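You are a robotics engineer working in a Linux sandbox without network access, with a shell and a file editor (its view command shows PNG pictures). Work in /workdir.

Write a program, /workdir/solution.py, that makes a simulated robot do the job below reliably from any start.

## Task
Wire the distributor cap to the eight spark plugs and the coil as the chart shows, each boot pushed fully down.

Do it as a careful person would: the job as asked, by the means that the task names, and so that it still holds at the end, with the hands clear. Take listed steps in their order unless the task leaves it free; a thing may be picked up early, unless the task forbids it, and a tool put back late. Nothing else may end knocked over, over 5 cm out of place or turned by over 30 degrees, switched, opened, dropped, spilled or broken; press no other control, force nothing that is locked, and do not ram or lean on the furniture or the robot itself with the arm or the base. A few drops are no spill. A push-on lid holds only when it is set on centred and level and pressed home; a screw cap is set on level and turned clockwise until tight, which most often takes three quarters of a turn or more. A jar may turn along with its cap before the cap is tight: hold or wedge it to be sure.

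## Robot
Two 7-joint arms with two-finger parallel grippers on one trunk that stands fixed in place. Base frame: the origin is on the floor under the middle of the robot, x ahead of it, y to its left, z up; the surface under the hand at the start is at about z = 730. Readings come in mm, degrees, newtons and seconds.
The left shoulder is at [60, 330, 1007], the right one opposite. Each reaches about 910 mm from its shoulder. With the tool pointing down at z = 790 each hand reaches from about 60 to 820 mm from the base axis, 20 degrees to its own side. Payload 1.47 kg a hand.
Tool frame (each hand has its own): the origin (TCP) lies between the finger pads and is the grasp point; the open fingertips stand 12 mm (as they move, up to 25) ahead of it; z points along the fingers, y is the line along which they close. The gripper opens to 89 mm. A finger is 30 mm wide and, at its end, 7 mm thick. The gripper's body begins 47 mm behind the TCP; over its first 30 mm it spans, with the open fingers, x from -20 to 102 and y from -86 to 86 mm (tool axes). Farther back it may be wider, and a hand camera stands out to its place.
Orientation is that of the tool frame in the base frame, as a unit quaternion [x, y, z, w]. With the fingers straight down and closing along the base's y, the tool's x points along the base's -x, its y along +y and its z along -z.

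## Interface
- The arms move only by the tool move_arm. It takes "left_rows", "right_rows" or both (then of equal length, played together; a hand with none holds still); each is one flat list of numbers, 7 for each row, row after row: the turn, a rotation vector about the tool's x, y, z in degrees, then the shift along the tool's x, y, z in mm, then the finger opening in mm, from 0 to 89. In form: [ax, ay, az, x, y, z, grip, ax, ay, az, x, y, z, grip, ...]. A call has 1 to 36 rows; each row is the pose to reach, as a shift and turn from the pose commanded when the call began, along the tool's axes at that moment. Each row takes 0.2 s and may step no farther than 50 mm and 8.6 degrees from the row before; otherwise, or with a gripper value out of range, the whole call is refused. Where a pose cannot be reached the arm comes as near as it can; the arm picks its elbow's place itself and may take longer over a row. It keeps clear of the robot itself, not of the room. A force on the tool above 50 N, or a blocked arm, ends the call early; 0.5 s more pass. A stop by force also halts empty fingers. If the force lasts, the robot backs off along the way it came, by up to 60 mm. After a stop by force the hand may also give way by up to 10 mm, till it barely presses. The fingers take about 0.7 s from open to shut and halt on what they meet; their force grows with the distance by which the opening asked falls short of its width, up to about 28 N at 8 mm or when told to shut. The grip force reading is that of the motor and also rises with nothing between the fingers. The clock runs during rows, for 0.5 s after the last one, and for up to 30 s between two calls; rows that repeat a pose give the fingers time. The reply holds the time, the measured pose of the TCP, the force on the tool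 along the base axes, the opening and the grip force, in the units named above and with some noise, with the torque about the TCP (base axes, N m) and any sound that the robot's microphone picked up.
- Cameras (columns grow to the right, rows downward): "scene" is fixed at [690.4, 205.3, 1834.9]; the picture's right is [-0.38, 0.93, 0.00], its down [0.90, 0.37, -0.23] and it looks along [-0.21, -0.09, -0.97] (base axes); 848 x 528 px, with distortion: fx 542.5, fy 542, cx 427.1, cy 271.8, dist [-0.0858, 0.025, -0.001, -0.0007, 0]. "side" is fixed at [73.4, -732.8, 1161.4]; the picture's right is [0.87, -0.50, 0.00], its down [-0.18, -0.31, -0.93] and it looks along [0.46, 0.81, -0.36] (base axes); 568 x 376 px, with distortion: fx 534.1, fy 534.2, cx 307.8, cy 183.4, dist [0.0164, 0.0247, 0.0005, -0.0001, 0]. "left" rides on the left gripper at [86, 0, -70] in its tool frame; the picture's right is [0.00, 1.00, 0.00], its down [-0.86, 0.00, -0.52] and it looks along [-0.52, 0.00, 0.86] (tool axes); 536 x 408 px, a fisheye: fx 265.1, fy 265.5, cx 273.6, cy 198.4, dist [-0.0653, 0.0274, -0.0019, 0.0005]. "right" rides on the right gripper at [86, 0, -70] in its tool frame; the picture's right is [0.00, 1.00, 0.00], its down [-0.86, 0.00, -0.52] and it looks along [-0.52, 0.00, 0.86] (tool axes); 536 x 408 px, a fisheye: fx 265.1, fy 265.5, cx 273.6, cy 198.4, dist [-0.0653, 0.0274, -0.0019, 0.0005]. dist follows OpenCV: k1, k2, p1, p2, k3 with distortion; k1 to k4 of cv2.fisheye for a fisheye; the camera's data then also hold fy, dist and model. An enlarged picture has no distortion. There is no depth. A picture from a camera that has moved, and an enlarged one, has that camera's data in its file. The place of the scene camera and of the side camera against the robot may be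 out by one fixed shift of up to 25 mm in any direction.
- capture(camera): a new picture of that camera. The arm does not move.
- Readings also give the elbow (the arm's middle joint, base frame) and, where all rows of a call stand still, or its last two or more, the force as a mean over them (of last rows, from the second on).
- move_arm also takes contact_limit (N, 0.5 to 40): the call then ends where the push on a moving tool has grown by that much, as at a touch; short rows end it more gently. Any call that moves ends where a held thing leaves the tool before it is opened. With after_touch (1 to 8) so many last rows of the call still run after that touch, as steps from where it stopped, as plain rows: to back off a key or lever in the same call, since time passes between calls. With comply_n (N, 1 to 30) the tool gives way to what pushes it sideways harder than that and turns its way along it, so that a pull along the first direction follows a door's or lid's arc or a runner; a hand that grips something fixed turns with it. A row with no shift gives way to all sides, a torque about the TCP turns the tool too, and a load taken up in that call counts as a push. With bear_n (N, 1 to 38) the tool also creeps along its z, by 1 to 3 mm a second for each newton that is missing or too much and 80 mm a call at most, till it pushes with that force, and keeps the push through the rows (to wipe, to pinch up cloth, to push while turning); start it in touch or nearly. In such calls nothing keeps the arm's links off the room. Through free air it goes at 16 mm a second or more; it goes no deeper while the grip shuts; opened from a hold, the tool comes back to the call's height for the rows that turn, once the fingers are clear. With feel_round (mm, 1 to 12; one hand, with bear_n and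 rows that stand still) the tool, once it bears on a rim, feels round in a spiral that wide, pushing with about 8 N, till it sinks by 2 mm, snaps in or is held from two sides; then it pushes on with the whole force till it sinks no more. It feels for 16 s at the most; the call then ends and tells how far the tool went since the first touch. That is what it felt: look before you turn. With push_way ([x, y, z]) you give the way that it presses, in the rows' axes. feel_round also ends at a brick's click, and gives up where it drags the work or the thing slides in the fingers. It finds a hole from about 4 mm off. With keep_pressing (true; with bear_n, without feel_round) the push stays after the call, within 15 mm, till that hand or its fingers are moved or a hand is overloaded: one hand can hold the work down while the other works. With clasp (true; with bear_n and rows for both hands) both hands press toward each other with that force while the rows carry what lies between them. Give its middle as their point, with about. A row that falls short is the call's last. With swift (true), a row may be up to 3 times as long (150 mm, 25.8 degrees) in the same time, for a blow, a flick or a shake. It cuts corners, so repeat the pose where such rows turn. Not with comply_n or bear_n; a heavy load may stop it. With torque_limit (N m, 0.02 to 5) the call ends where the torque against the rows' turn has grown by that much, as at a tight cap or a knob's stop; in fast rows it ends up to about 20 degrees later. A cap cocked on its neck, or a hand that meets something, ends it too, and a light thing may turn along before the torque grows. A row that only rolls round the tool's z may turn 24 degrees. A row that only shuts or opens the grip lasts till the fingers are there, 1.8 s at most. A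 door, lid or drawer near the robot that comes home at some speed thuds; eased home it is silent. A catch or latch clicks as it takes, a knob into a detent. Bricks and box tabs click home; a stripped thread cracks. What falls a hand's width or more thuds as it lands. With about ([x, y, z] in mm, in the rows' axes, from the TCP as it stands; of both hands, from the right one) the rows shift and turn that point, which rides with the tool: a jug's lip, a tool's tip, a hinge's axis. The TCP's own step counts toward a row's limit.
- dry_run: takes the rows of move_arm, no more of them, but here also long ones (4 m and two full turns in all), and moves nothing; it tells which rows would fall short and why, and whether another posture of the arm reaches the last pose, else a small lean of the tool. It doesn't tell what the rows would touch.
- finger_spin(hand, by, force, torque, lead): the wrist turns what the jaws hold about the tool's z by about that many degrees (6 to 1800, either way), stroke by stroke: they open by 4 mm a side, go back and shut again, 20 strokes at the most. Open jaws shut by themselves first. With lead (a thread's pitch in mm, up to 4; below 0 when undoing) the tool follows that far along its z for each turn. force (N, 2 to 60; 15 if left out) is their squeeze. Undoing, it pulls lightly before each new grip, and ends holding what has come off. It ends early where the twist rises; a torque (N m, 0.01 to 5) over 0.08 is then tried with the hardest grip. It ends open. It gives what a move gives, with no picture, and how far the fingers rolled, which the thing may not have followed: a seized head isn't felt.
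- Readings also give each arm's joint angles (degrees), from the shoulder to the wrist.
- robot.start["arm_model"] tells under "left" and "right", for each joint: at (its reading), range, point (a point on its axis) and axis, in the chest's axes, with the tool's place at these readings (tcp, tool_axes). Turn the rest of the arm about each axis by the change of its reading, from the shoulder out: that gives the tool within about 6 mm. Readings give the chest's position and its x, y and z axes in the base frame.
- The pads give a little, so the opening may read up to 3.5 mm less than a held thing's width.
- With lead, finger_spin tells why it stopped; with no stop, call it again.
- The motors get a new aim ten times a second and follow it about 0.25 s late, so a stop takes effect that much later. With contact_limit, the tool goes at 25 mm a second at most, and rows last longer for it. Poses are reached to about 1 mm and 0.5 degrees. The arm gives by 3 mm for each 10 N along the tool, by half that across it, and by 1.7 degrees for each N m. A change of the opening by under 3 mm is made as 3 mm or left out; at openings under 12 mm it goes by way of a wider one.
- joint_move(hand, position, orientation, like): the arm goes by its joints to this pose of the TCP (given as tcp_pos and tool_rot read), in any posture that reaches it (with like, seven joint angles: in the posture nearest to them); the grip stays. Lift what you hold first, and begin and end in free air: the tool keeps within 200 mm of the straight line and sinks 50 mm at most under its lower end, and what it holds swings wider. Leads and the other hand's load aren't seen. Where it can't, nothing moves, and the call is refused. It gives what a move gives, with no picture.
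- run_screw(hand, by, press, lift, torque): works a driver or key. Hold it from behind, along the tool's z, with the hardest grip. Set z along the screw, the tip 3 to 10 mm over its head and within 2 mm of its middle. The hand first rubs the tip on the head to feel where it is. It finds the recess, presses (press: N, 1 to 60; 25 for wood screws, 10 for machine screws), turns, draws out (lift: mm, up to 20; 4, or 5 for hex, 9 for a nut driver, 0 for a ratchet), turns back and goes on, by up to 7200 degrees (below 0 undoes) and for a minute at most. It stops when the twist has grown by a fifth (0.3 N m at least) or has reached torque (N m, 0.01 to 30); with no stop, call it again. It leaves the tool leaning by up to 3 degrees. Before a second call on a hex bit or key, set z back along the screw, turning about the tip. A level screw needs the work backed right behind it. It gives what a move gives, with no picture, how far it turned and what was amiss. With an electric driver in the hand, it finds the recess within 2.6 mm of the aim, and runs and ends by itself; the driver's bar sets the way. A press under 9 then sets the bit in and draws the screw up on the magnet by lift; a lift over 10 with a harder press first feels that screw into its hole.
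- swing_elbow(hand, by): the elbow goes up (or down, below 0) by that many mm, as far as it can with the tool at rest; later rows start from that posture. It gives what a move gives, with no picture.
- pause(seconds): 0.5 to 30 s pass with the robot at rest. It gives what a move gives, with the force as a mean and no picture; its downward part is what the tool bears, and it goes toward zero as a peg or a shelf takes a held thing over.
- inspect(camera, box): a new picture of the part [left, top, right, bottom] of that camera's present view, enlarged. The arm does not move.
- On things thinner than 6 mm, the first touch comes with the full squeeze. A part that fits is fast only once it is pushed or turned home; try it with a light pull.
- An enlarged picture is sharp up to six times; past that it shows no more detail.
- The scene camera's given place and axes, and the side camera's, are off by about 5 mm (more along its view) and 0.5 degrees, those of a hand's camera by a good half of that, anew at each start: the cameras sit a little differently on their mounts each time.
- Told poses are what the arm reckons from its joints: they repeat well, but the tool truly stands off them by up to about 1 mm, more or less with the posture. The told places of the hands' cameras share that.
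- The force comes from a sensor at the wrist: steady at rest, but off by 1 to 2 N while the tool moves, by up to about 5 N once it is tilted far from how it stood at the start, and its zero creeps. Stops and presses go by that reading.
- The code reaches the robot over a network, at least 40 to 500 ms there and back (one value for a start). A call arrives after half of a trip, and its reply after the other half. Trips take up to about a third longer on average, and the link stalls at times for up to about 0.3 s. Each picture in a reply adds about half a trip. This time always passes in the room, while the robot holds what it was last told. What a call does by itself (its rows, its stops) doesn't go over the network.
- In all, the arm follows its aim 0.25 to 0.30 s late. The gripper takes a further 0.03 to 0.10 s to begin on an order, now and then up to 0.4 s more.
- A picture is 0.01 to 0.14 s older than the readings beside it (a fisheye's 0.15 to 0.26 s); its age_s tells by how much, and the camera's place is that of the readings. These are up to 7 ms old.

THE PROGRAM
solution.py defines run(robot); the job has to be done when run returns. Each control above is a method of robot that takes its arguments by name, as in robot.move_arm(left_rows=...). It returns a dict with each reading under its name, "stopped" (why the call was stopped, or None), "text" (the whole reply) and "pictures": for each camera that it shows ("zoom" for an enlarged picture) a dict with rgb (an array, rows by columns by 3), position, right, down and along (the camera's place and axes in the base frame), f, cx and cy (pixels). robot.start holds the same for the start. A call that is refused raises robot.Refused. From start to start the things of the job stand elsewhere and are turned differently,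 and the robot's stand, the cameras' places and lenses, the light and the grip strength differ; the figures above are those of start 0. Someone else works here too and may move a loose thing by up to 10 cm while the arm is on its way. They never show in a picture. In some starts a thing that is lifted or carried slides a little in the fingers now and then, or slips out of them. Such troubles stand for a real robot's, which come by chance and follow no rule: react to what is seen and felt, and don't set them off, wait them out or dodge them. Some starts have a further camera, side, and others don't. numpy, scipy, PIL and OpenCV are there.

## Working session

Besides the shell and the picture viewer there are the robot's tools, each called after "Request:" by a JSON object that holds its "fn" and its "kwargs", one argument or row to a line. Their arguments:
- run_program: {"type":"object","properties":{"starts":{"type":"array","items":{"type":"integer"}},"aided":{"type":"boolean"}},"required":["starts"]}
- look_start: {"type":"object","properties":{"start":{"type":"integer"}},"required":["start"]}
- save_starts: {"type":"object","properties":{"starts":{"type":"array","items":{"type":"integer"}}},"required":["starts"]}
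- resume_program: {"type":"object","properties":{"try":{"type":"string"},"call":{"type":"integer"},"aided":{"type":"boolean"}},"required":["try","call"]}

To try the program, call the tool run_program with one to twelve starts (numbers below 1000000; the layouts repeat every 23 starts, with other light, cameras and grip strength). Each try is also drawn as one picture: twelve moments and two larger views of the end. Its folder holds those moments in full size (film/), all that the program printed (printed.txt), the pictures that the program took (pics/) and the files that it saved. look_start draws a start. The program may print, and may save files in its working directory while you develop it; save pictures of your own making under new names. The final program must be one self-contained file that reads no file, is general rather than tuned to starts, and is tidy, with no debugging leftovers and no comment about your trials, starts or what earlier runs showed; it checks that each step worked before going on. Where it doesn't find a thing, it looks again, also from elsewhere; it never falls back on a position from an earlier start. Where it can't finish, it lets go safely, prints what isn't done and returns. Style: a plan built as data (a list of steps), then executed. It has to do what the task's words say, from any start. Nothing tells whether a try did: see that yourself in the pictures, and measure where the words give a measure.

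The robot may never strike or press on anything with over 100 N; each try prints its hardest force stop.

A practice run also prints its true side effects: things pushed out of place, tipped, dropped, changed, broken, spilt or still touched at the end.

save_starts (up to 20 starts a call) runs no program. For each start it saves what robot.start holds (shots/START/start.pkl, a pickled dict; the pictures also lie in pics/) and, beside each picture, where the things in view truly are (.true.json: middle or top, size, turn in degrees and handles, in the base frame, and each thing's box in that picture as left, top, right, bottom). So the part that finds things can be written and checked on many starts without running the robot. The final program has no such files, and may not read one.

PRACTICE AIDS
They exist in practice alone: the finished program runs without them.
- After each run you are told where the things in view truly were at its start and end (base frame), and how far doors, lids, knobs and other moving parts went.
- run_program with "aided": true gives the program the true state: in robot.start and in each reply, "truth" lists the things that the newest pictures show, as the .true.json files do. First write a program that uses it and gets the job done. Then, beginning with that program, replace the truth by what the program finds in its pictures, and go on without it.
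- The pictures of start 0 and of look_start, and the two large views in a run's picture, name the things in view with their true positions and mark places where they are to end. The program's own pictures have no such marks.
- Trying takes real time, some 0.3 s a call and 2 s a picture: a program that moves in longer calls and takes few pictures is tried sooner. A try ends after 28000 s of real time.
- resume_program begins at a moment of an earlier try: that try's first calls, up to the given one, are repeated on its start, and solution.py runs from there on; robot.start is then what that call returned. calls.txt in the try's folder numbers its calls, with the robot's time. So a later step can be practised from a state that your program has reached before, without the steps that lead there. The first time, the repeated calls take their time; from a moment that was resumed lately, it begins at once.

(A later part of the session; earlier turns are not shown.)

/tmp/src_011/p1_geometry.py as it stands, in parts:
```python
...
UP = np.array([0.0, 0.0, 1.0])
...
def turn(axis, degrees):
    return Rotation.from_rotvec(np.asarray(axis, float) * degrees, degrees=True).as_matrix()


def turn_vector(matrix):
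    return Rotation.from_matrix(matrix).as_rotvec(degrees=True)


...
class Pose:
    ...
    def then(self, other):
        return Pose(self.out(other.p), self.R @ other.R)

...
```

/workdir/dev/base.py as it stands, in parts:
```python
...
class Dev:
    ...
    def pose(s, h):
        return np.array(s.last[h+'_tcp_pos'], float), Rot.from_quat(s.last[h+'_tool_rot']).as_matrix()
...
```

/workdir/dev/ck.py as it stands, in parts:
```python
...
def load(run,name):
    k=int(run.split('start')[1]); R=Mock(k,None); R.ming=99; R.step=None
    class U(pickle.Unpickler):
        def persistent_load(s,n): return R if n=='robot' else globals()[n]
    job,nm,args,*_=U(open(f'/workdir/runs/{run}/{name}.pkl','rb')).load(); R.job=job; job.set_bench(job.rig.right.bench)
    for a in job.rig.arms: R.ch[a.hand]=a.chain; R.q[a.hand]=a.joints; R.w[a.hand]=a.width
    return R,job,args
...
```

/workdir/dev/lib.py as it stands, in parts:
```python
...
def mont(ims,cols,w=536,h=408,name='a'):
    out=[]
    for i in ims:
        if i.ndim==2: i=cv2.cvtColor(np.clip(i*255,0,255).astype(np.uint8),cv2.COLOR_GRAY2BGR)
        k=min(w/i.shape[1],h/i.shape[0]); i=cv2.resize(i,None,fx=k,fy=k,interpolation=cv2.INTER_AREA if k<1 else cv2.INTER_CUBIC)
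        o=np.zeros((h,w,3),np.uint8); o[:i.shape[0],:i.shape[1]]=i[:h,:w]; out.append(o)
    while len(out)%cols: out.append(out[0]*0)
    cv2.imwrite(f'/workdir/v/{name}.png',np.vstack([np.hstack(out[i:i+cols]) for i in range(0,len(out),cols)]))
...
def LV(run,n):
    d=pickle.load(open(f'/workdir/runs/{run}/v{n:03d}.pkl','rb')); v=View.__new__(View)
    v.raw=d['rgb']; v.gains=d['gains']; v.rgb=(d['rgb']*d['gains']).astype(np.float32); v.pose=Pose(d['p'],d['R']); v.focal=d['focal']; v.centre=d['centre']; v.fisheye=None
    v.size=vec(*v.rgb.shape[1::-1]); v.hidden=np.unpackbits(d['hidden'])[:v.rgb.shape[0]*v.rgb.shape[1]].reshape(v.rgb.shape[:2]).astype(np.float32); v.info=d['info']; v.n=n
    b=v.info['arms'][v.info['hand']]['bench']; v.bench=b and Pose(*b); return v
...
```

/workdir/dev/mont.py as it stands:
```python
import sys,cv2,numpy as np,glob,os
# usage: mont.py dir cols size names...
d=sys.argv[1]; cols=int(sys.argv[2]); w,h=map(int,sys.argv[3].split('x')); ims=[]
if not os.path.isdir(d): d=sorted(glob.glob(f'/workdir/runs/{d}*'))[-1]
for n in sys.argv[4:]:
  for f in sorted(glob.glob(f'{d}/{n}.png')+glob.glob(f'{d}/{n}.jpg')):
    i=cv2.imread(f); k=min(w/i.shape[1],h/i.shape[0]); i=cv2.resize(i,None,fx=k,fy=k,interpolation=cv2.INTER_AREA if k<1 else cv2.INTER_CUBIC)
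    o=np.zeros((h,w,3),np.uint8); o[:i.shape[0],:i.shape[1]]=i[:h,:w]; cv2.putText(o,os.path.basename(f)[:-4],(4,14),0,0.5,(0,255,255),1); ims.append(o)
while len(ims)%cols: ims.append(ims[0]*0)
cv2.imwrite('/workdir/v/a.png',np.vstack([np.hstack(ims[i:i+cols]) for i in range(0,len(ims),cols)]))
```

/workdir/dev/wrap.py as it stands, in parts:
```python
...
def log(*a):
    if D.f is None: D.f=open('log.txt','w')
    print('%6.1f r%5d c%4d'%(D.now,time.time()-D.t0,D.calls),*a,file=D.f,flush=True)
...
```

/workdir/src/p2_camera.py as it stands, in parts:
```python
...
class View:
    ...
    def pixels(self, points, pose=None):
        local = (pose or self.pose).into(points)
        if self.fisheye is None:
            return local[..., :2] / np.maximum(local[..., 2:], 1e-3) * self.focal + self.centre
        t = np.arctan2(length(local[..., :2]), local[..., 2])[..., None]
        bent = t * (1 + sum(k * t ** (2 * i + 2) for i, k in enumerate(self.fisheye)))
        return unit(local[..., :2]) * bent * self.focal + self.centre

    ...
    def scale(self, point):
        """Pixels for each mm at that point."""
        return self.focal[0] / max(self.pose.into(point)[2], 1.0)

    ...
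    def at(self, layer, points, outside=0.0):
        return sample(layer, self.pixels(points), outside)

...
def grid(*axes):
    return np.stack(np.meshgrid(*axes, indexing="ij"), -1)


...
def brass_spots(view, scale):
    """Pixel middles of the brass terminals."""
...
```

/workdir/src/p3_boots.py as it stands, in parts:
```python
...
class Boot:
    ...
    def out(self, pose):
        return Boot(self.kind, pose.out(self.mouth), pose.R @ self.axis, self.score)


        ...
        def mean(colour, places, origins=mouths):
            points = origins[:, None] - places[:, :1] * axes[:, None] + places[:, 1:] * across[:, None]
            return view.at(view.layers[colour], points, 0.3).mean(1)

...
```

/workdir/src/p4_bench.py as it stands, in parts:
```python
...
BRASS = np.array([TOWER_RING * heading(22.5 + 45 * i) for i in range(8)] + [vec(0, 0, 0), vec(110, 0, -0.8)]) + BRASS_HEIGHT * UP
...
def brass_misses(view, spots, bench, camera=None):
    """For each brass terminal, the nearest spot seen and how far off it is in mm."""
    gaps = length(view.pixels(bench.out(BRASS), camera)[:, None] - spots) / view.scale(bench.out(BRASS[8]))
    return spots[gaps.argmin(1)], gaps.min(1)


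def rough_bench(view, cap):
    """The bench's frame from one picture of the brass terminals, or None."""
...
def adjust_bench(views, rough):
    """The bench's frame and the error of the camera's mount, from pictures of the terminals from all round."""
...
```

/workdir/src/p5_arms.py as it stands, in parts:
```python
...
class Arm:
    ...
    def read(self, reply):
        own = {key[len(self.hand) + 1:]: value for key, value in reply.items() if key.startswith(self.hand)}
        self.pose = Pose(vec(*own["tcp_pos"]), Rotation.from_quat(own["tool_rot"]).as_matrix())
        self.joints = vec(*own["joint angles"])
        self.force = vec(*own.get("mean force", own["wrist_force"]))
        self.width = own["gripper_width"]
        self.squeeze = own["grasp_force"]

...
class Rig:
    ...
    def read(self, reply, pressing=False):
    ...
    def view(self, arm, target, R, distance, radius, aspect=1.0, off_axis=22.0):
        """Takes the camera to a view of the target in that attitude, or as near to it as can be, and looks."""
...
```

```bash
cd /workdir && cat > dev/u8.py <<'EOF'
exec(open('/workdir/dev/lib.py').read())
import json
def adj(views, rough, sp=0.6, sm=0.15, sr=0.001, sf=1e-6):
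    spots = [brass_spots(view, view.scale(rough.out(BRASS[8]))) for view in views]; n=len(views)
    def cam(x,i): 
        c=views[i].pose.then(Pose(x[4:7], turn(x[7:10], 1))); return Pose(c.p+x[11+3*i:14+3*i], turn(x[11+3*n+3*i:14+3*n+3*i],1)@c.R)
    def bench(x): return Pose(rough.p + x[:3], rough.R @ turn(UP, x[3]))
    def gaps(x,pairs):
        B=bench(x); return np.vstack([((views[i].pixels(B.out(BRASS[ok]), cam(x,i))-views[i].centre)*(1+x[10])+views[i].centre - found) / views[i].scale(B.out(BRASS[8])) for i,(ok,found) in enumerate(pairs)]).ravel()
    def misses(x,pairs): return np.concatenate([gaps(x,pairs)/sm,x[4:7]/3,x[7:10]/.3,x[10:11]/sf,x[11:11+3*n]/sp,x[11+3*n:]/sr])
    x=np.zeros(11+6*n)
    for gate in (16,8,3,1.5):
        m=[brass_misses(views[i],spots[i],bench(x),cam(x,i)) for i in range(n)]; pairs=[(g<gate,near[g<gate]) for near,g in m]
        x=least_squares(misses,x,loss='soft_l1',args=(pairs,),x_scale='jac').x
    return bench(x),x,np.sqrt(np.mean(gaps(x,pairs)**2))
def truth(k):
    for f in glob.glob(f'/workdir/shots/{k}/pics/*scene*.true.json'):
        t=json.load(open(f)); t=t if isinstance(t,list) else t['things']
        return [x for x in t if 'boot' not in x['name'] and 'lead' not in x['name']]
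if __name__=='__main__':
  print(truth(0))
  D={}
  for run in sorted(glob.glob('/workdir/runs/01[23]_*')):
    run=os.path.basename(run); fs=sorted(glob.glob(f'/workdir/runs/{run}/v*_calibrate.jpg'))
    if len(fs)<2 or run=='012_start3': continue
    row=[]
    for f in fs:
        n=int(os.path.basename(f)[1:4]); vs=[LV(run,k) for k in range(n,n+6)]; rough=rough_bench(vs[0],vs[0].info['target']-96.5*UP)
        o=adjust_bench(vs,rough)[0]; res=[(o,None,0),adj(vs,rough),adj(vs,rough,sr=.1),adj(vs,rough,sf=.005)]
        row.append(res)
    print(run,' | '.join('yaw %.2f %.2f d%s rms %.2f %.2f'%(turn_vector(a[0].R)[2],turn_vector(b[0].R)[2],(a[0].p-b[0].p).round(1),a[2],b[2]) for a,b in zip(*row)),'f %.4f %.4f'%(row[0][3][1][10],row[1][3][1][10]),flush=True)
    for i,(a,b) in enumerate(zip(*row)): D.setdefault(i,[]).append([turn_vector(a[0].R@b[0].R.T)[2],*(a[0].p-b[0].p)])
  for i in D: print(i,np.sqrt(np.mean(np.square(D[i]),0)),np.mean(D[i],0))
EOF
python3 dev/u8.py | sed 's/array//g' | cut -c1-330
```

```text
[]
012_start0 yaw -1.06 -0.95 d[-0.2  1.5  1.2] rms 0.00 0.00 | yaw -1.05 -0.99 d[-0.3  1.6  1.1] rms 0.08 0.12 | yaw -1.00 -1.00 d[-0.4  1.5  1. ] rms 0.08 0.11 | yaw -1.05 -0.98 d[-0.3  1.7  1.1] rms 0.08 0.12 f 0.0003 -0.0011
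012_start1 yaw -3.56 -3.39 d[ 0.7 -0.2 -1.6] rms 0.00 0.00 | yaw -3.13 -3.02 d[ 0.6 -0.2 -1.7] rms 0.12 0.14 | yaw -3.15 -3.09 d[ 0.6 -0.4 -1.5] rms 0.11 0.13 | yaw -3.13 -3.02 d[ 0.6 -0.2 -1.7] rms 0.12 0.14 f -0.0012 0.0008
012_start19 yaw 13.96 15.25 d[-0.7 -0.7 -0.2] rms 0.00 0.00 | yaw 14.60 14.59 d[-0.7 -0.7 -0.3] rms 0.11 0.13 | yaw 14.56 14.69 d[-0.7 -0.9  0. ] rms 0.11 0.10 | yaw 14.60 14.59 d[-0.7 -0.7 -0.3] rms 0.11 0.13 f -0.0020 -0.0013
012_start4 yaw 8.23 8.64 d[ 0.7 -0.2  0.7] rms 0.00 0.00 | yaw 8.79 8.67 d[ 0.8 -0.   0.9] rms 0.11 0.12 | yaw 8.74 8.64 d[ 0.8 -0.3  1. ] rms 0.09 0.11 | yaw 8.79 8.67 d[ 0.8 -0.   0.9] rms 0.11 0.12 f -0.0016 -0.0011
012_start5 yaw 2.76 3.30 d[-0.3  0.   0.8] rms 0.00 0.00 | yaw 2.91 3.07 d[-0.1  0.2  0.8] rms 0.11 0.11 | yaw 2.91 3.10 d[-0.2  0.1  0.9] rms 0.10 0.10 | yaw 2.91 3.08 d[-0.1  0.2  0.8] rms 0.11 0.11 f -0.0003 -0.0014
012_start6 yaw 4.67 3.88 d[-1.2 -0.1 -1.5] rms 0.00 0.00 | yaw 4.87 4.86 d[-1.1 -0.1 -1.2] rms 0.10 0.10 | yaw 4.89 4.80 d[-1.1 -0.  -0.8] rms 0.10 0.09 | yaw 4.85 4.86 d[-1.2 -0.1 -1.2] rms 0.10 0.10 f -0.0032 -0.0002
012_start7 yaw 8.06 8.06 d[ 0.1  0.8 -0. ] rms 0.00 0.00 | yaw 7.97 7.95 d[ 0.1  0.8 -0.1] rms 0.08 0.11 | yaw 7.96 7.96 d[0.1 0.7 0.1] rms 0.08 0.10 | yaw 7.97 7.95 d[ 0.1  0.8 -0.1] rms 0.08 0.11 f -0.0007 -0.0010
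013_start0 yaw -1.25 -1.21 d[-0.6  1.5  0.8] rms 0.00 0.00 | yaw -1.06 -0.97 d[-0.6  1.7  0.8] rms 0.09 0.11 | yaw -1.04 -0.98 d[-0.6  1.6  1. ] rms 0.08 0.11 | yaw -1.06 -0.97 d[-0.6  1.7  0.8] rms 0.09 0.11 f -0.0012 -0.0011
013_start11 yaw -1.63 -2.62 d[ 0.6 -0.4 -0.3] rms 0.00 0.00 | yaw -2.11 -2.09 d[ 0.6 -0.4 -0.5] rms 0.12 0.14 | yaw -2.07 -2.10 d[ 0.5 -0.1 -0.1] rms 0.10 0.13 | yaw -2.10 -2.09 d[ 0.6 -0.4 -0.5] rms 0.12 0.14 f 0.0005 -0.0014
013_start12 yaw -7.24 -6.96 d[-0.   1.5 -0.9] rms 0.00 0.00 | yaw -6.68 -6.81 d[-0.2  1.6 -0.7] rms 0.14 0.18 | yaw -6.68 -6.78 d[-0.3  1.3 -0.6] rms 0.11 0.15 | yaw -6.69 -6.81 d[-0.2  1.6 -0.7] rms 0.14 0.18 f -0.0019 -0.0015
013_start13 yaw -14.16 -13.37 d[-0.1 -1.6  1.5] rms 0.00 0.00 | yaw -13.90 -13.51 d[-0.2 -1.6  1.5] rms 0.13 0.11 | yaw -13.85 -13.53 d[-0.2 -1.7  1.9] rms 0.10 0.11 | yaw -13.90 -13.51 d[-0.2 -1.6  1.6] rms 0.13 0.11 f -0.0006 -0.0000
013_start14 yaw 3.16 3.28 d[-0.2 -0.9 -0.8] rms 0.00 0.00 | yaw 3.18 3.19 d[-0.1 -0.9 -0.9] rms 0.12 0.11 | yaw 3.09 3.20 d[-0.1 -0.9 -0.7] rms 0.09 0.10 | yaw 3.18 3.19 d[-0.1 -0.9 -0.9] rms 0.12 0.11 f -0.0012 -0.0020
013_start15 yaw -3.80 -3.70 d[ 0.5 -1.2  0.6] rms 0.00 0.00 | yaw -3.70 -3.49 d[ 0.2 -1.1  0.6] rms 0.09 0.11 | yaw -3.73 -3.51 d[ 0.1 -1.1  0.6] rms 0.08 0.11 | yaw -3.70 -3.48 d[ 0.2 -1.1  0.6] rms 0.09 0.11 f 0.0001 -0.0018
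013_start16 yaw -9.50 -8.41 d[ 1.5  0.1 -1.5] rms 0.00 0.00 | yaw -8.50 -8.53 d[ 1.3  0.2 -1.3] rms 0.13 0.14 | yaw -8.57 -8.54 d[ 1.3  0.  -1.1] rms 0.12 0.12 | yaw -8.51 -8.53 d[ 1.3  0.2 -1.3] rms 0.13 0.14 f -0.0014 0.0002
013_start2 yaw 6.29 7.25 d[2.2 0.6 0.3] rms 0.00 0.00 | yaw 6.51 6.67 d[2.2 0.6 0.3] rms 0.10 0.11 | yaw 6.50 6.65 d[2.  0.4 0.4] rms 0.09 0.11 | yaw 6.50 6.67 d[2.2 0.6 0.3] rms 0.10 0.11 f -0.0004 -0.0007
013_start3 yaw -14.46 -13.82 d[ 0.7 -0.2 -0.5] rms 0.00 0.00 | yaw -14.22 -14.11 d[ 0.7 -0.1 -0.7] rms 0.12 0.16 | yaw -14.24 -14.10 d[ 0.5 -0.2 -0.5] rms 0.12 0.15 | yaw -14.22 -14.11 d[ 0.7 -0.1 -0.6] rms 0.12 0.16 f -0.0032 0.0007
013_start8 yaw -10.81 -10.75 d[ 0.8 -0.2 -0.2] rms 0.00 0.00 | yaw -10.08 -10.12 d[ 0.8 -0.1  0.7] rms 0.19 0.12 | yaw -10.11 -10.14 d[ 0.9 -0.5  0.4] rms 0.10 0.11 | yaw -10.09 -10.13 d[ 0.9 -0.1  0.7] rms 0.19 0.12 f -0.0009 0.0028
013_start9 yaw -5.14 -4.67 d[ 0.6 -0.7 -0.2] rms 0.00 0.00 | yaw -5.47 -5.26 d[ 0.8 -0.9 -0.4] rms 0.10 0.12 | yaw -5.43 -5.29 d[ 0.8 -0.8 -0.1] rms 0.10 0.11 | yaw -5.47 -5.26 d[ 0.8 -0.9 -0.4] rms 0.10 0.12 f 0.0003 -0.0002
0 [0.63 0.84 0.88 0.91] [-0.29  0.28 -0.02 -0.1 ]
1 [0.14 0.82 0.91 0.91] [-0.07  0.27  0.04 -0.06]
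2 [0.13 0.78 0.88 0.85] [-0.07  0.21 -0.08  0.1 ]
3 [0.14 0.82 0.91 0.91] [-0.07  0.27  0.05 -0.05]
```

```bash
cd /workdir && for s in 2 15 12; do n=$(grep -n "passed its limit" runs/013_start$s/log.txt | head -1 | cut -d: -f1); echo "== $s"; sed -n "$((n-9)),$((n+9))p" runs/013_start$s/log.txt | cut -c1-210; done
```

```text
== 2
 950.2 r 2171 c 526 look 136 view right
 950.2 r 2171 c 526   found grey mid [ -44.  -186.8   12. ] ax [-0.95  0.29  0.09] s 0.95
 950.2 r 2171 c 526   found grey mid [ -30.7 -189.6   12.7] ax [-0.86  0.04 -0.51] s 0.46
 950.2 r 2171 c 526   fit [135, 136] grey mid [ -42.8 -185.9    9.6] ax [-0.97  0.25 -0.01] s 0.72 moved [ 0.8  0.  -5.2] 6.6
 950.2 r 2171 c 526 > take
 953.0 r 2174 c 527   move_arm r p[ 476 -178  855] q[-101  -30  112  117   34   70    1] F[ 0 -1  0] w88.7 n4 
 954.5 r 2175 c 528   move_arm r p[ 461 -176  798] q[-104  -34  118  122   40   63   -2] F[0 0 0] w34.7 n2 
 954.5 r 2177 c 529 look 137 take right
 954.5 r 2177 c 529   fit [137] grey mid [ -48.9 -185.5    3.5] ax [-0.96  0.26  0.07] s 0.69 moved [-5.6 -0.1 -3.6] 4.6
 957.0 r 2180 c 530   move_arm r p[ 462 -172  787] q[-105  -34  119  124   44   60   -6] F[-1 -4  3] w36.9 n4 stopped in row 4 (right hand): the force on the tool passed its limit at 59 N (the reading
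 957.0 r 2180 c 530 TROUBLE in take the right arm did not arrive: stopped in row 4 (right hand): the force on the tool passed its limit at 59 N (the readings are from after the stop); the commanded pose is now 
 957.0 r 2180 c 530 TROUBLE in pick the right arm did not arrive: stopped in row 4 (right hand): the force on the tool passed its limit at 59 N (the readings are from after the stop); the commanded pose is now 
 957.0 r 2180 c 530 > pick
 957.0 r 2180 c 530 > park left
 959.0 r 2184 c 531   move_arm r p[ 460 -184  782] q[-106  -34  119  124   44   60   -6] F[ -3 -20  -4] w85.9 n1 
 959.0 r 2184 c 531 > survey right red
 961.9 r 2189 c 532   move_arm r p[ 444 -376  998] q[-67 -22  40 130  40  78 -49] F[0 0 0] w88.7 n10 
 961.9 r 2189 c 532 TROUBLE in survey the right arm did not arrive: out of reach
 961.9 r 2189 c 532 TROUBLE in pick the right arm did not arrive: out of reach
== 15
1162.7 r 2972 c 703 look 186 view left
1162.7 r 2972 c 703   found grey mid [-41.3 187.7  14.4] ax [-1.   -0.02 -0.03] s 0.83
1162.7 r 2972 c 703   found grey mid [-38.5 194.   -2.4] ax [-0.84  0.14 -0.52] s 0.42
1162.7 r 2972 c 703   fit [185, 186] grey mid [-40.1 187.2   9.8] ax [-1.   -0.05 -0.01] s 0.71 moved [ 1.1 -1.3 -4. ] 2.0
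1162.7 r 2972 c 703 > take
1165.5 r 2982 c 704   move_arm l p[476 180 859] q[ 21   6  -2 128   3  50  16] F[0 0 0] w88.9 n5 
1167.0 r 2984 c 705   move_arm l p[469 185 799] q[ 21  12  -2 131   3  41  15] F[0 0 0] w35.1 n3 
1167.0 r 2986 c 706 look 187 take left
1167.0 r 2986 c 706   fit [187] grey mid [-46.1 187.    3.4] ax [-1.   -0.06  0.06] s 0.73 moved [-5.4 -0.1 -3.7] 4.0
1169.8 r 2990 c 707   move_arm l p[466 190 762] q[ 20  17  -2 134   4  34  14] F[0 0 4] w37.2 n4 stopped in row 4 (left hand): the force on the tool passed its limit at 50 N (the readings
1169.8 r 2990 c 707 TROUBLE in take the left arm did not arrive: stopped in row 4 (left hand): the force on the tool passed its limit at 50 N (the readings are from after the stop); the commanded pose is now th
1169.8 r 2990 c 707 TROUBLE in pick the left arm did not arrive: stopped in row 4 (left hand): the force on the tool passed its limit at 50 N (the readings are from after the stop); the commanded pose is now th
1169.8 r 2990 c 707 > pick
1169.8 r 2990 c 707 > park right
1171.6 r 2995 c 708   move_arm r p[ 400 -431 1080] q[ -1 -25 -12 122  -5  82 -11] F[0 0 1] w26.0 n1 
1174.2 r 3000 c 709   move_arm l p[466 200 763] q[ 19  16  -2 134   4  34  13] F[-1 16  3] w84.8 n1 
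1174.2 r 3000 c 709 > survey left red
1177.5 r 3003 c 710   move_arm l p[442 383 996] q[  2 -19 -21 133  20  66 -29] F[-1  0  1] w88.4 n11 
1177.5 r 3003 c 710 TROUBLE in survey the left arm did not arrive: out of reach
== 12
 127.1 r  255 c  80    press tower 6 lag [ 0.4   1.06 -2.1 ] at [ 0.06  0.05 91.12] [-1.5  0.1  4.4] tilt [-0.12 -0.21 -0.03] 22.4 
 127.9 r  257 c  81   move_arm l p[478  43 852] q[ 12   8  23 136 -78  18 -82] F[-4  2 10] w22.4 n1 
 127.9 r  257 c  81    press tower 6 lag [-0.1   0.98 -5.1 ] at [ 0.33  0.17 90.16] [-3.9  1.4 10.1] tilt [-0.13 -0.36 -0.03] 22.4 
 128.7 r  260 c  82   move_arm l p[478  42 852] q[ 12   8  23 136 -77  18 -82] F[-4  3 14] w22.4 n1 
 128.7 r  260 c  82    press tower 6 lag [-0.98  1.36 -8.6 ] at [ 0.42  0.17 89.65] [-4.   2.5 14.9] tilt [-0.05 -0.33  0.12] 22.4 
 129.5 r  263 c  83   move_arm l p[477  43 850] q[ 12   8  23 136 -79  18 -80] F[-4  2 17] w22.4 n1 
 129.5 r  263 c  83    press tower 6 lag [ -1.28   1.76 -11.  ] at [ 0.12  0.06 88.16] [-3.9  1.5 17.8] tilt [-0.26 -0.68 -0.06] 22.4 
 130.2 r  265 c  84   move_arm l p[478  43 850] q[ 12   8  22 136 -79  18 -80] F[-5  3 24] w22.4 n1 
 130.2 r  265 c  84    press tower 6 lag [ -2.16   2.06 -14.5 ] at [ 0.17  0.01 87.63] [-4.9  2.9 24. ] tilt [-0.4  -0.56  0.01] 22.4 
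 131.2 r  268 c  85   move_arm l p[478  43 845] q[ 12   9  22 136 -81  18 -79] F[ 1 -1  0] w22.4 n1 stopped in row 1 (left hand): the force on the tool passed its limit at 57 N (the readings heard: snap
 131.2 r  268 c  85    press tower 6 lag [ -3.14   2.54 -13.8 ] at [ 0.15  0.11 82.93] [ 1.  -1.1  0.1] tilt [-0.4  -0.56  0.01] 22.4 heard: snap
 132.0 r  270 c  86   move_arm l p[478  43 845] q[ 12   9  22 136 -81  18 -79] F[0 0 0] w22.4 n1 
 132.0 r  271 c  87 look 31 measure_held left
 132.0 r  273 c  88 look 32 measure_held right
 132.0 r  273 c  88 RESULT tower 6 True [0.15 0.11 1.93]
 133.2 r  275 c  89   move_arm l p[478  43 845] q[ 12   9  22 136 -81  18 -79] F[0 0 0] w29.6 n1 
 134.6 r  277 c  90   move_arm l p[438  48 902] q[ 14  -7  24 145 -54  18 -99] F[0 0 0] w29.6 n4 
 134.6 r  278 c  91 look 33 fit left
 134.6 r  278 c  91 > fit_outer
```

```bash
cd /workdir && rm -f /tmp/e/*; cp runs/013_start2/f136_fit.jpg /tmp/e/a.jpg; cp runs/013_start2/f137_fit.jpg /tmp/e/b.jpg; cp runs/013_start15/f186_fit.jpg /tmp/e/c.jpg; cp runs/013_start15/f187_fit.jpg /tmp/e/d.jpg; python3 dev/mont.py /tmp/e 2 960x480 '*'; cp v/a.png v/b.png
cat > dev/u9.py <<'EOF'
exec(open('/workdir/dev/lib.py').read())
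exec(open('/workdir/dev/u8.py').read().split("if __name__")[0].split('import json')[1])
run='013_start15'; n=int(os.path.basename(sorted(glob.glob(f'/workdir/runs/{run}/v*_calibrate.jpg'))[0])[1:4]); vs=[LV(run,k) for k in range(n,n+6)]
B,x,_=adj(vs,rough_bench(vs[0],vs[0].info['target']-96.5*UP)); E=Pose(x[4:7], turn(x[7:10], 1)); ims=[]
for v,z in ((LV(run,1),6),(LV(run,1),46),(LV(run,2),6),(vs[0],46)):
    v.pose=v.pose.then(E); P=B.out(grid(np.arange(200,-130,-.4),np.arange(220,-220,-.4),[z])[:,:,0]); im=np.clip(v.at(v.rgb,P)[:,:,::-1],0,255).astype(np.uint8).copy()
    for X in range(-100,201,50): cv2.line(im,(0,int((200-X)/.4)),(2000,int((200-X)/.4)),(0,255,255),1); cv2.putText(im,str(X),(0,int((200-X)/.4)-3),0,.5,(0,255,255))
    for Y in range(-200,201,50): cv2.line(im,(int((220-Y)/.4),0),(int((220-Y)/.4),2000),(0,255,255),1); cv2.putText(im,str(Y),(int((220-Y)/.4),15),0,.5,(0,255,255))
    ims.append(im)
mont(ims[:2],1,1100,825)
EOF
python3 dev/u9.py
```

```text
(no output)
```

View /workdir/v/b.png

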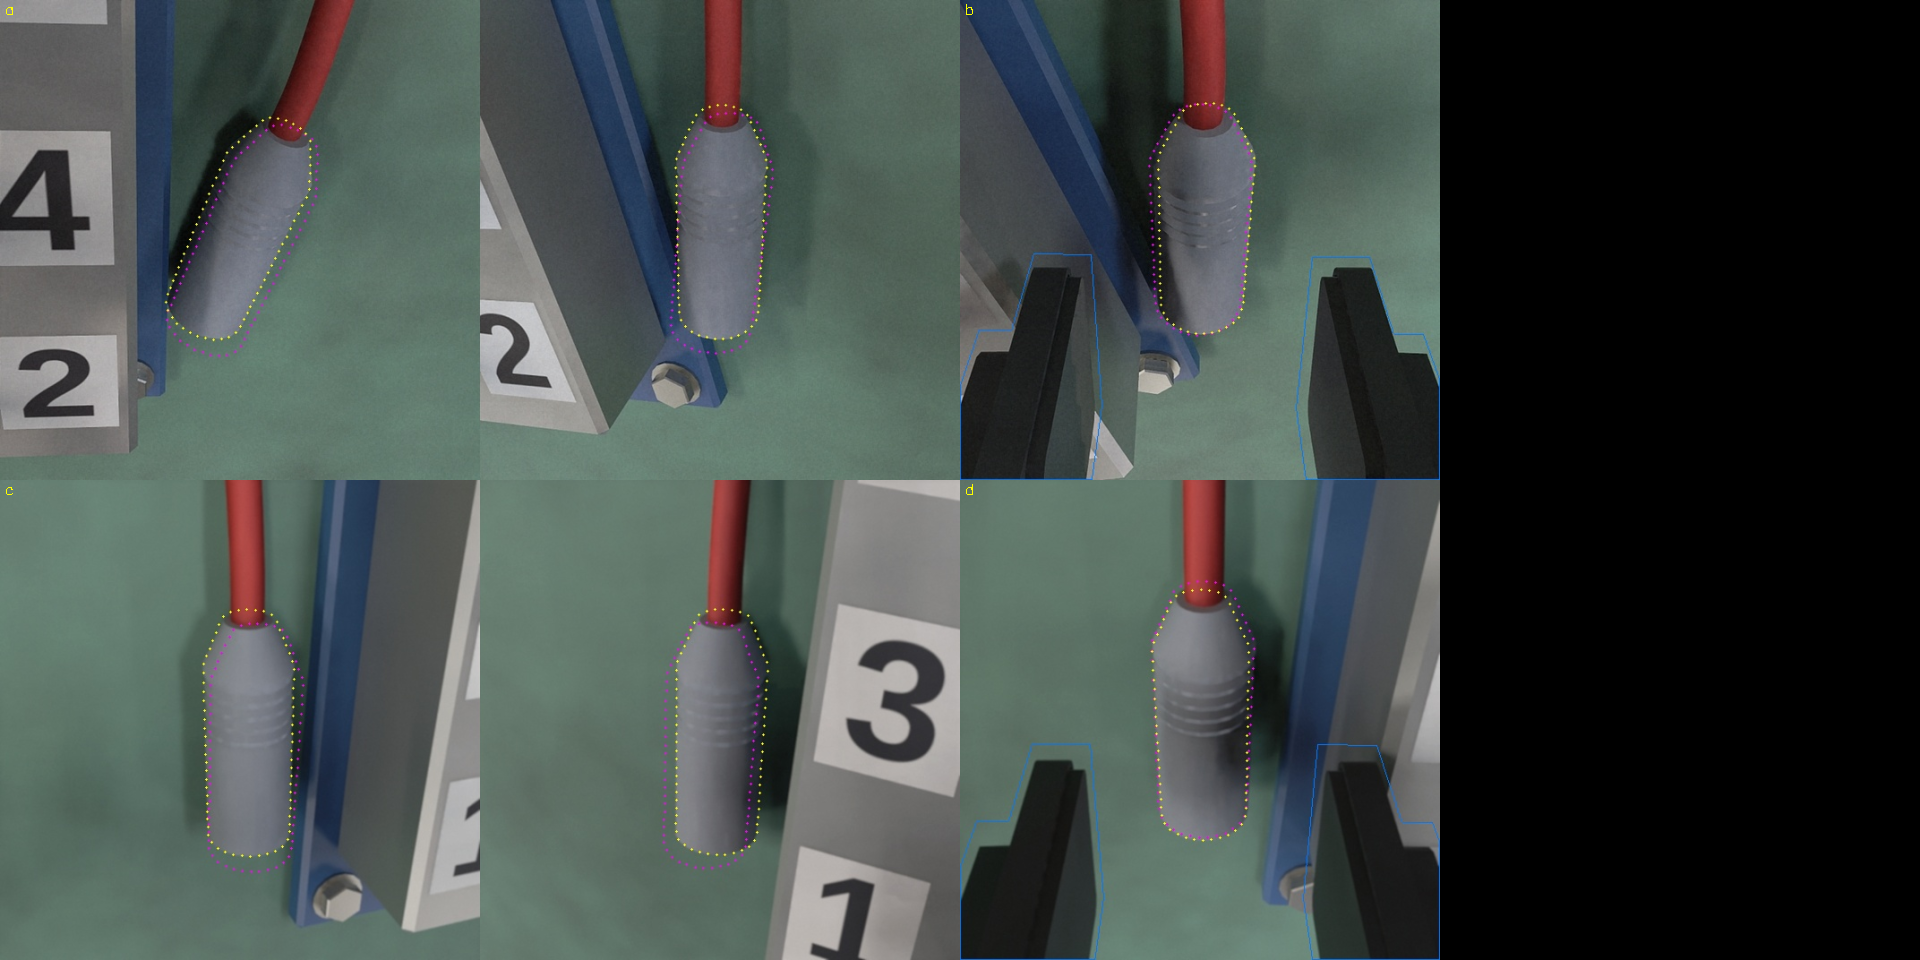

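View /workdir/v/a.png

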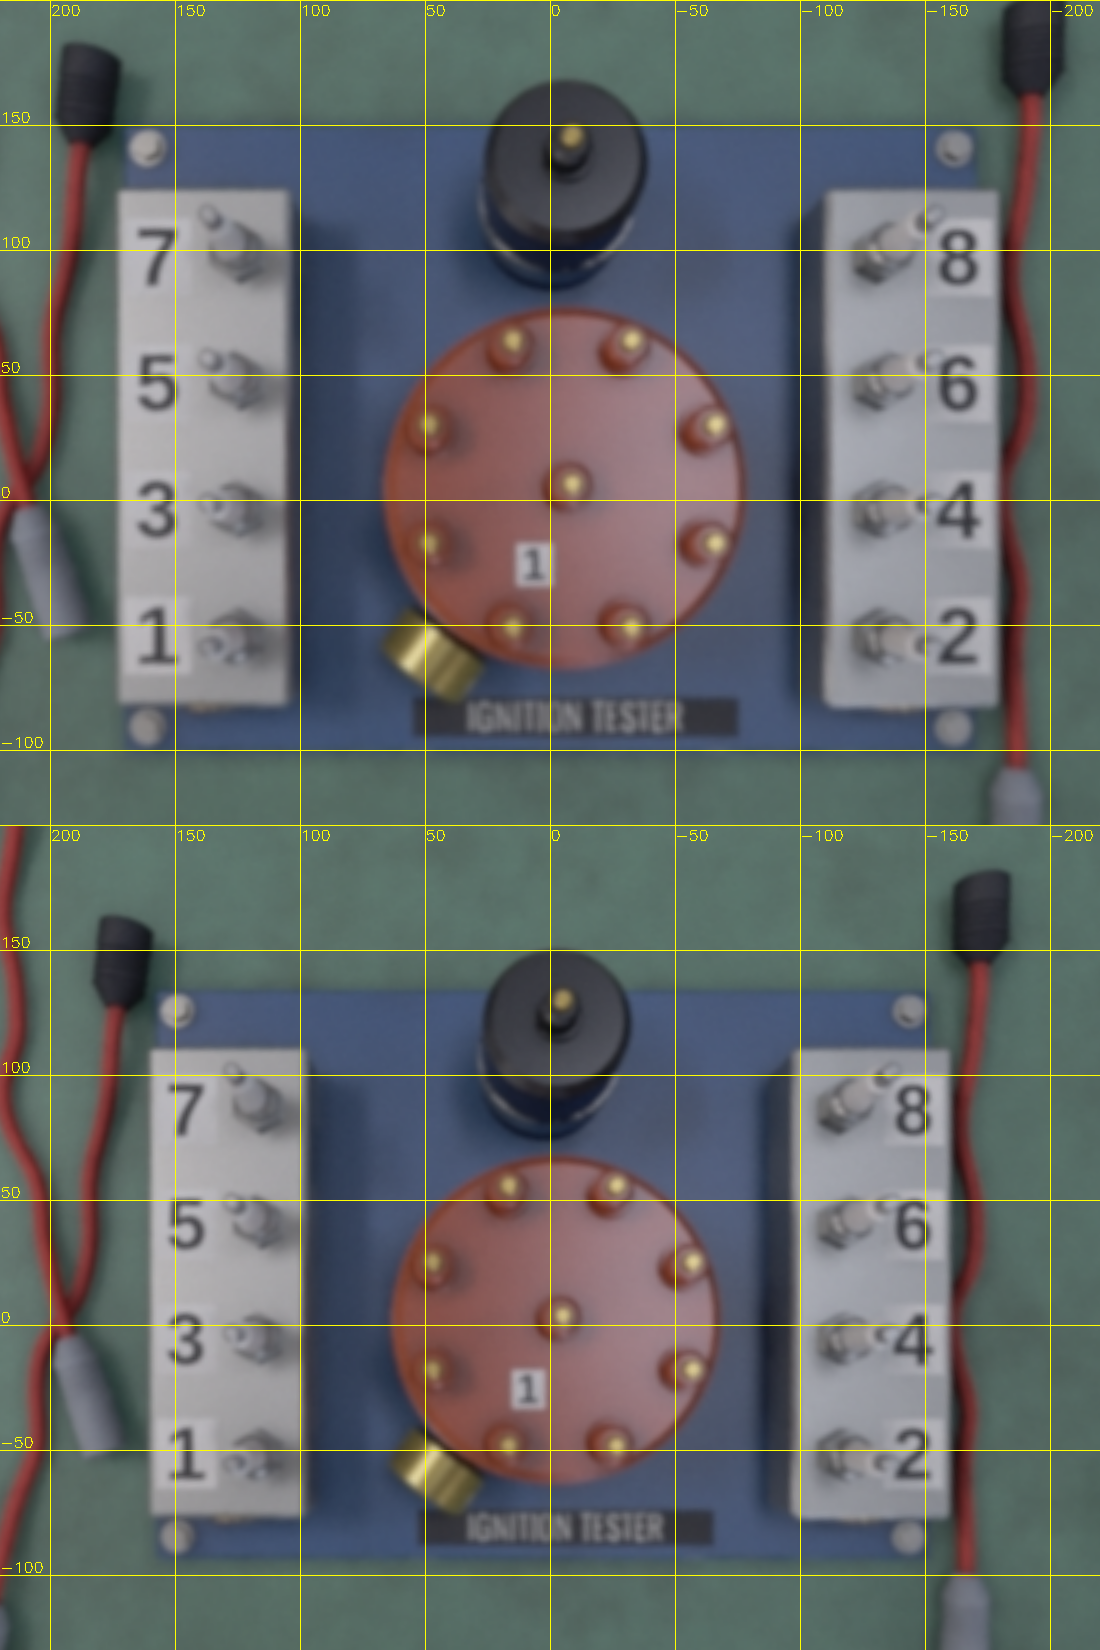

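```bash
cd /workdir && for s in 13 14 15; do n=$(grep -n "slipped" runs/013_start$s/log.txt | head -1 | cut -d: -f1); echo "== $s"; sed -n "$((n-12)),$((n+1))p" runs/013_start$s/log.txt | cut -c1-230; done; grep -h "move_arm\|joint_move" runs/013*/log.txt | grep -o "stopped.*" | cut -c1-80 | sed 's/row [0-9]*//' | sort | uniq -c | sort -rn | head; grep -h -o "heard.*" runs/013*/log.txt | sort | uniq -c
```

```text
== 13
 704.7 r 1790 c 531 look 141 view right
 704.7 r 1790 c 531   fit [140, 141] black mid [-108.2  -23.3  239.1] ax [ 0.04  0.03 -1.  ] s 0.81 moved [ 2.2 -0.3  4.4] 0.3
 706.7 r 1795 c 532   move_arm r p[ 367  101 1040] q[ 40   3  29 109 -42  68 -80] F[0 0 1] w49.9 n6 
 708.9 r 1799 c 533   move_arm r p[410  92 984] q[ 38   8  26 112 -47  59 -78] F[0 0 1] w49.9 n4 
 708.9 r 1800 c 534     TRUTH held left mid [-2.97 -0.45 21.22] true [-3.4  -0.47 20.14]
 708.9 r 1800 c 534 look 142 catch right
 710.3 r 1803 c 535   move_arm r p[410  93 984] q[ 38   8  26 112 -48  59 -77] F[0 0 0] w16.0 n1 
 710.3 r 1805 c 536     TRUTH held left mid [-2.97 -0.45 21.22] true [-3.4  -0.47 20.14]
 710.3 r 1805 c 536     TRUTH held right mid [-4.9  -0.58 21.33] true [-3.23 -0.57 20.21]
 710.3 r 1805 c 536 look 143 measure_held right
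 710.3 r 1805 c 536 > fit_inner
 712.8 r 1814 c 537   move_arm l p[ 631  227 1016] q[  -1   41  -18   72   69  111 -124] F[ 0 -1  0] w13.1 r p[447  64 985] q[ 34   8  24 113 -45  56 -85] F[0 0 1] w0.0 n10 stopped in row 8 (right hand): the held thing left the to
 712.8 r 1814 c 537 TROUBLE in fit_inner the boot has slipped out of the right hand
 712.8 r 1814 c 537 > catch plug 7 tower 7
== 14
 127.1 r  196 c  61   move_arm l p[ 287  -70 1067] q[ 31  -9  44 114 -32  74 -81] F[0 0 0] w88.8 n2 
 127.1 r  197 c  62 look 26 view left
 130.0 r  203 c  63   move_arm l p[ 290  -29 1068] q[  46  -33   17  142  -20   41 -129] F[ 0 -1  0] w88.8 n8 
 130.0 r  205 c  64 look 27 view left
 130.0 r  205 c  64   fit [26, 27] black mid [-117.1  -30.1  239.2] ax [ 0.   -0.02 -1.  ] s 0.79 moved [-0.9 -0.1 -0.3] 2.2
 132.7 r  211 c  65   move_arm l p[ 289  -56 1039] q[ 34 -18  36 128 -27  58 -94] F[0 0 0] w50.0 n6 
 134.4 r  214 c  66   move_arm l p[329 -56 982] q[ 30 -11  36 132 -36  48 -89] F[0 0 0] w50.0 n4 
 134.4 r  216 c  67 look 28 catch left
 136.3 r  220 c  68   move_arm l p[329 -56 982] q[ 30 -11  35 132 -36  48 -89] F[ 0 -1  0] w15.7 n1 
 136.3 r  221 c  69 look 29 measure_held left
 136.3 r  221 c  69 > fit_inner
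 139.4 r  232 c  70   move_arm l p[450 -37 984] q[ 23   0  28 123 -42  44 -97] F[0 0 0] w5.9 r p[ 511 -189  986] q[  12   15  -26  120   73   96 -138] F[0 1 1] w12.7 n9 
 139.4 r  232 c  70 TROUBLE in fit_inner the boot has slipped out of the left hand
 139.4 r  232 c  70 > catch plug 6 tower 6
== 15
1279.0 r 3222 c 768   fit [206, 207] black mid [-109.9  -86.9  237.7] ax [-0.02 -0.02 -1.  ] s 0.78 moved [ 1.4  0.8 -3.1] 14.7
1281.7 r 3228 c 769   move_arm l p[ 321  -78 1040] q[  44  -12   23  125  -32   54 -100] F[-1  0  0] w50.4 n6 
1283.4 r 3231 c 770   move_arm l p[358 -82 981] q[ 41  -4  22 127 -40  45 -95] F[-1  0  0] w50.4 n4 
1283.4 r 3233 c 771     TRUTH held right mid [-3.25 -0.3  21.5 ] true [-4.41 -0.32 20.27]
1283.4 r 3233 c 771 look 208 catch left
1285.4 r 3237 c 772   move_arm l p[358 -82 982] q[ 41  -4  22 127 -40  45 -94] F[-1  0  0] w15.6 n1 
1285.4 r 3239 c 773     TRUTH held left mid [-5.86 -0.25 21.52] true [-5.08  0.03 21.16]
1285.4 r 3239 c 773     TRUTH held right mid [-3.25 -0.3  21.5 ] true [-4.41 -0.32 20.27]
1285.4 r 3239 c 773 look 209 measure_held left
1285.4 r 3239 c 773 > fit_inner
1288.8 r 3251 c 774   move_arm l p[387 -16 984] q[  38  -13   16  136  -38   39 -103] F[-1  0  0] w15.6 r p[ 429 -175  983] q[  72  -38  -77  147   50   53 -124] F[-1  0  0] w12.7 n8 
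1290.5 r 3259 c 775   move_arm l p[397 -16 880] q[ 34   1  18 139 -61  29 -81] F[-1  0  0] w0.0 r p[ 429 -164  878] q[  95  -44 -102  147   51   43 -139] F[-1  0 -1] w12.7 n4 stopped in row 4 (left hand): the held thing left the t
1290.5 r 3259 c 775 TROUBLE in fit_inner the boot has slipped out of the left hand
1290.5 r 3259 c 775 > catch plug 2 tower 2
    222 stopped in  (right hand): the force on the tool changed by as much as was 
    220 stopped in  (left hand): the force on the tool changed by as much as was a
    149 stopped in  (right hand): the force on the tool changed by as much as was a
    147 stopped in  (left hand): the force on the tool changed by as much as was as
      2 stopped in  (right hand): the force on the tool passed its limit at 59 N (t
      1 stopped in  (right hand): the held thing left the tool; the commanded pose 
      1 stopped in  (right hand): the force on the tool passed its limit at 55 N (t
      1 stopped in  (right hand): the force on the tool passed its limit at 50 N (t
      1 stopped in  (left hand): the held thing left the tool; the commanded pose i
      1 stopped in  (left hand): the force on the tool passed its limit at 57 N (th
    356 heard: snap
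      2 heard: thud
      6 heard: thud, thud
```

```bash
cd /workdir && cat > dev/u10.py <<'EOF'
import sys,glob,re,numpy as np
np.set_printoptions(precision=1,suppress=True,linewidth=200)
for d in sorted(glob.glob(f'/workdir/runs/{sys.argv[1]}_*')):
    last={}; step=''; fn=''
    for l in open(d+'/log.txt'):
        if '> wire' in l: step=l.split('wire')[1].strip(); 
        if ' > ' in l: fn=l.split('> ')[1].strip()
        m=re.search(r'TRUTH held (\w+) mid \[(.*?)\] true (.*)',l)
        if m:
            mid=np.array(m[2].split(),float); T=[np.array(x.split(),float) for x in re.findall(r'\[(.*?)\]',m[3])]; t=min(T,key=lambda t:np.linalg.norm(t-mid))
            k=m[1]; 
            if k in last and np.allclose(last[k][0],mid):
                if np.linalg.norm(t-last[k][1])>2.2: print(d[-7:],step,'|',fn,l[:20],k,'err',t-mid,'jump',t-last[k][1])
            elif np.linalg.norm(t-mid)>2.5: print(d[-7:],step,'|',fn,l[:20],k,'FIRST err',t-mid)
            last[k]=(mid,t)
EOF
python3 dev/u10.py 013 | cut -c1-170 > /tmp/o; wc -l /tmp/o; head -90 /tmp/o
```

```text
21 /tmp/o
_start0 red plug 3 tower 3 | push_home tower 3  272.4 r  608 c 182  right FIRST err [ -9.6 -35.1   6.4]
_start0 red plug 5 tower 5 | take  464.6 r 1074 c 321  left FIRST err [ 3.3  0.1 -0.4]
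_start0 red plug 7 tower 7 | take  711.1 r 1811 c 503  left FIRST err [ 3.5  0.1 -0.5]
_start0 red plug 1 tower 1 | take  961.4 r 2650 c 686  left FIRST err [ 4.1 -0.6 -0.6]
_start0 red plug 2 tower 2 | push_home tower 2 1145.2 r 3220 c 816  left FIRST err [-8.8 34.4  6.3]
start11 red plug 2 tower 2 | take 1200.0 r 3246 c 820  right FIRST err [ 2.6 -0.4 -1. ]
start12 red plug 2 tower 2 | push_home tower 2 1139.0 r 3338 c 898  left FIRST err [-9.3 34.7  8.6]
start12 red plug 2 tower 2 | push_home plug 2 1164.5 r 3418 c 924  right FIRST err [-0.8 45.6 -8.4]
start13 red plug 6 tower 6 | hang plug 6 tower 6  117.5 r  212 c  66  left FIRST err [-0.3  0.5  3.7]
start13 red plug 3 tower 3 | push_home tower 3  259.6 r  585 c 183  right FIRST err [ -8.1 -35.6   6.8]
start13 red plug 8 tower 8 | hang plug 8 tower 8  877.7 r 2339 c 657  right err [-2.7  0.3  1.5] jump [-2.5  0.2 -0.1]
start13 red plug 2 tower 2 | push_home tower 2 1172.6 r 3267 c 878  left FIRST err [-8.7 34.5  8.9]
start14 red plug 1 tower 1 | take 1177.2 r 3167 c 732  left FIRST err [-1.1  4.8  0.7]
start16 red plug 5 tower 5 | hang plug 5 tower 5  415.0 r  909 c 281  right FIRST err [-1.2  0.2  8.2]
start16 red plug 5 tower 5 | push_home tower 5  446.5 r 1023 c 313  right err [-9.3 -0.  -3.4] jump [ -8.5  -0.  -12. ]
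start16 red plug 5 tower 5 | push_home tower 5  446.5 r 1025 c 314  right err [-12.6   0.2  -4.8] jump [-3.3  0.3 -1.4]
start16 red plug 7 tower 7 | take  683.8 r 1660 c 497  left FIRST err [-2.5  2.4  0.9]
_start2 red plug 1 tower 1 | take  898.4 r 2041 c 506  left FIRST err [ 2.3 -0.2 -1.4]
_start8 red plug 2 tower 2 | hang plug 2 tower 2 1131.7 r 3175 c 848  left FIRST err [ 0.7  0.8 -3. ]
_start9 red plug 2 tower 2 | push_home tower 2 1241.6 r 3467 c 839  left FIRST err [-18.2  35.   -3.6]
_start9 red plug 2 tower 2 | push_home plug 2 1299.9 r 3626 c 889  right FIRST err [ -5.1  43.4 -17.3]
```

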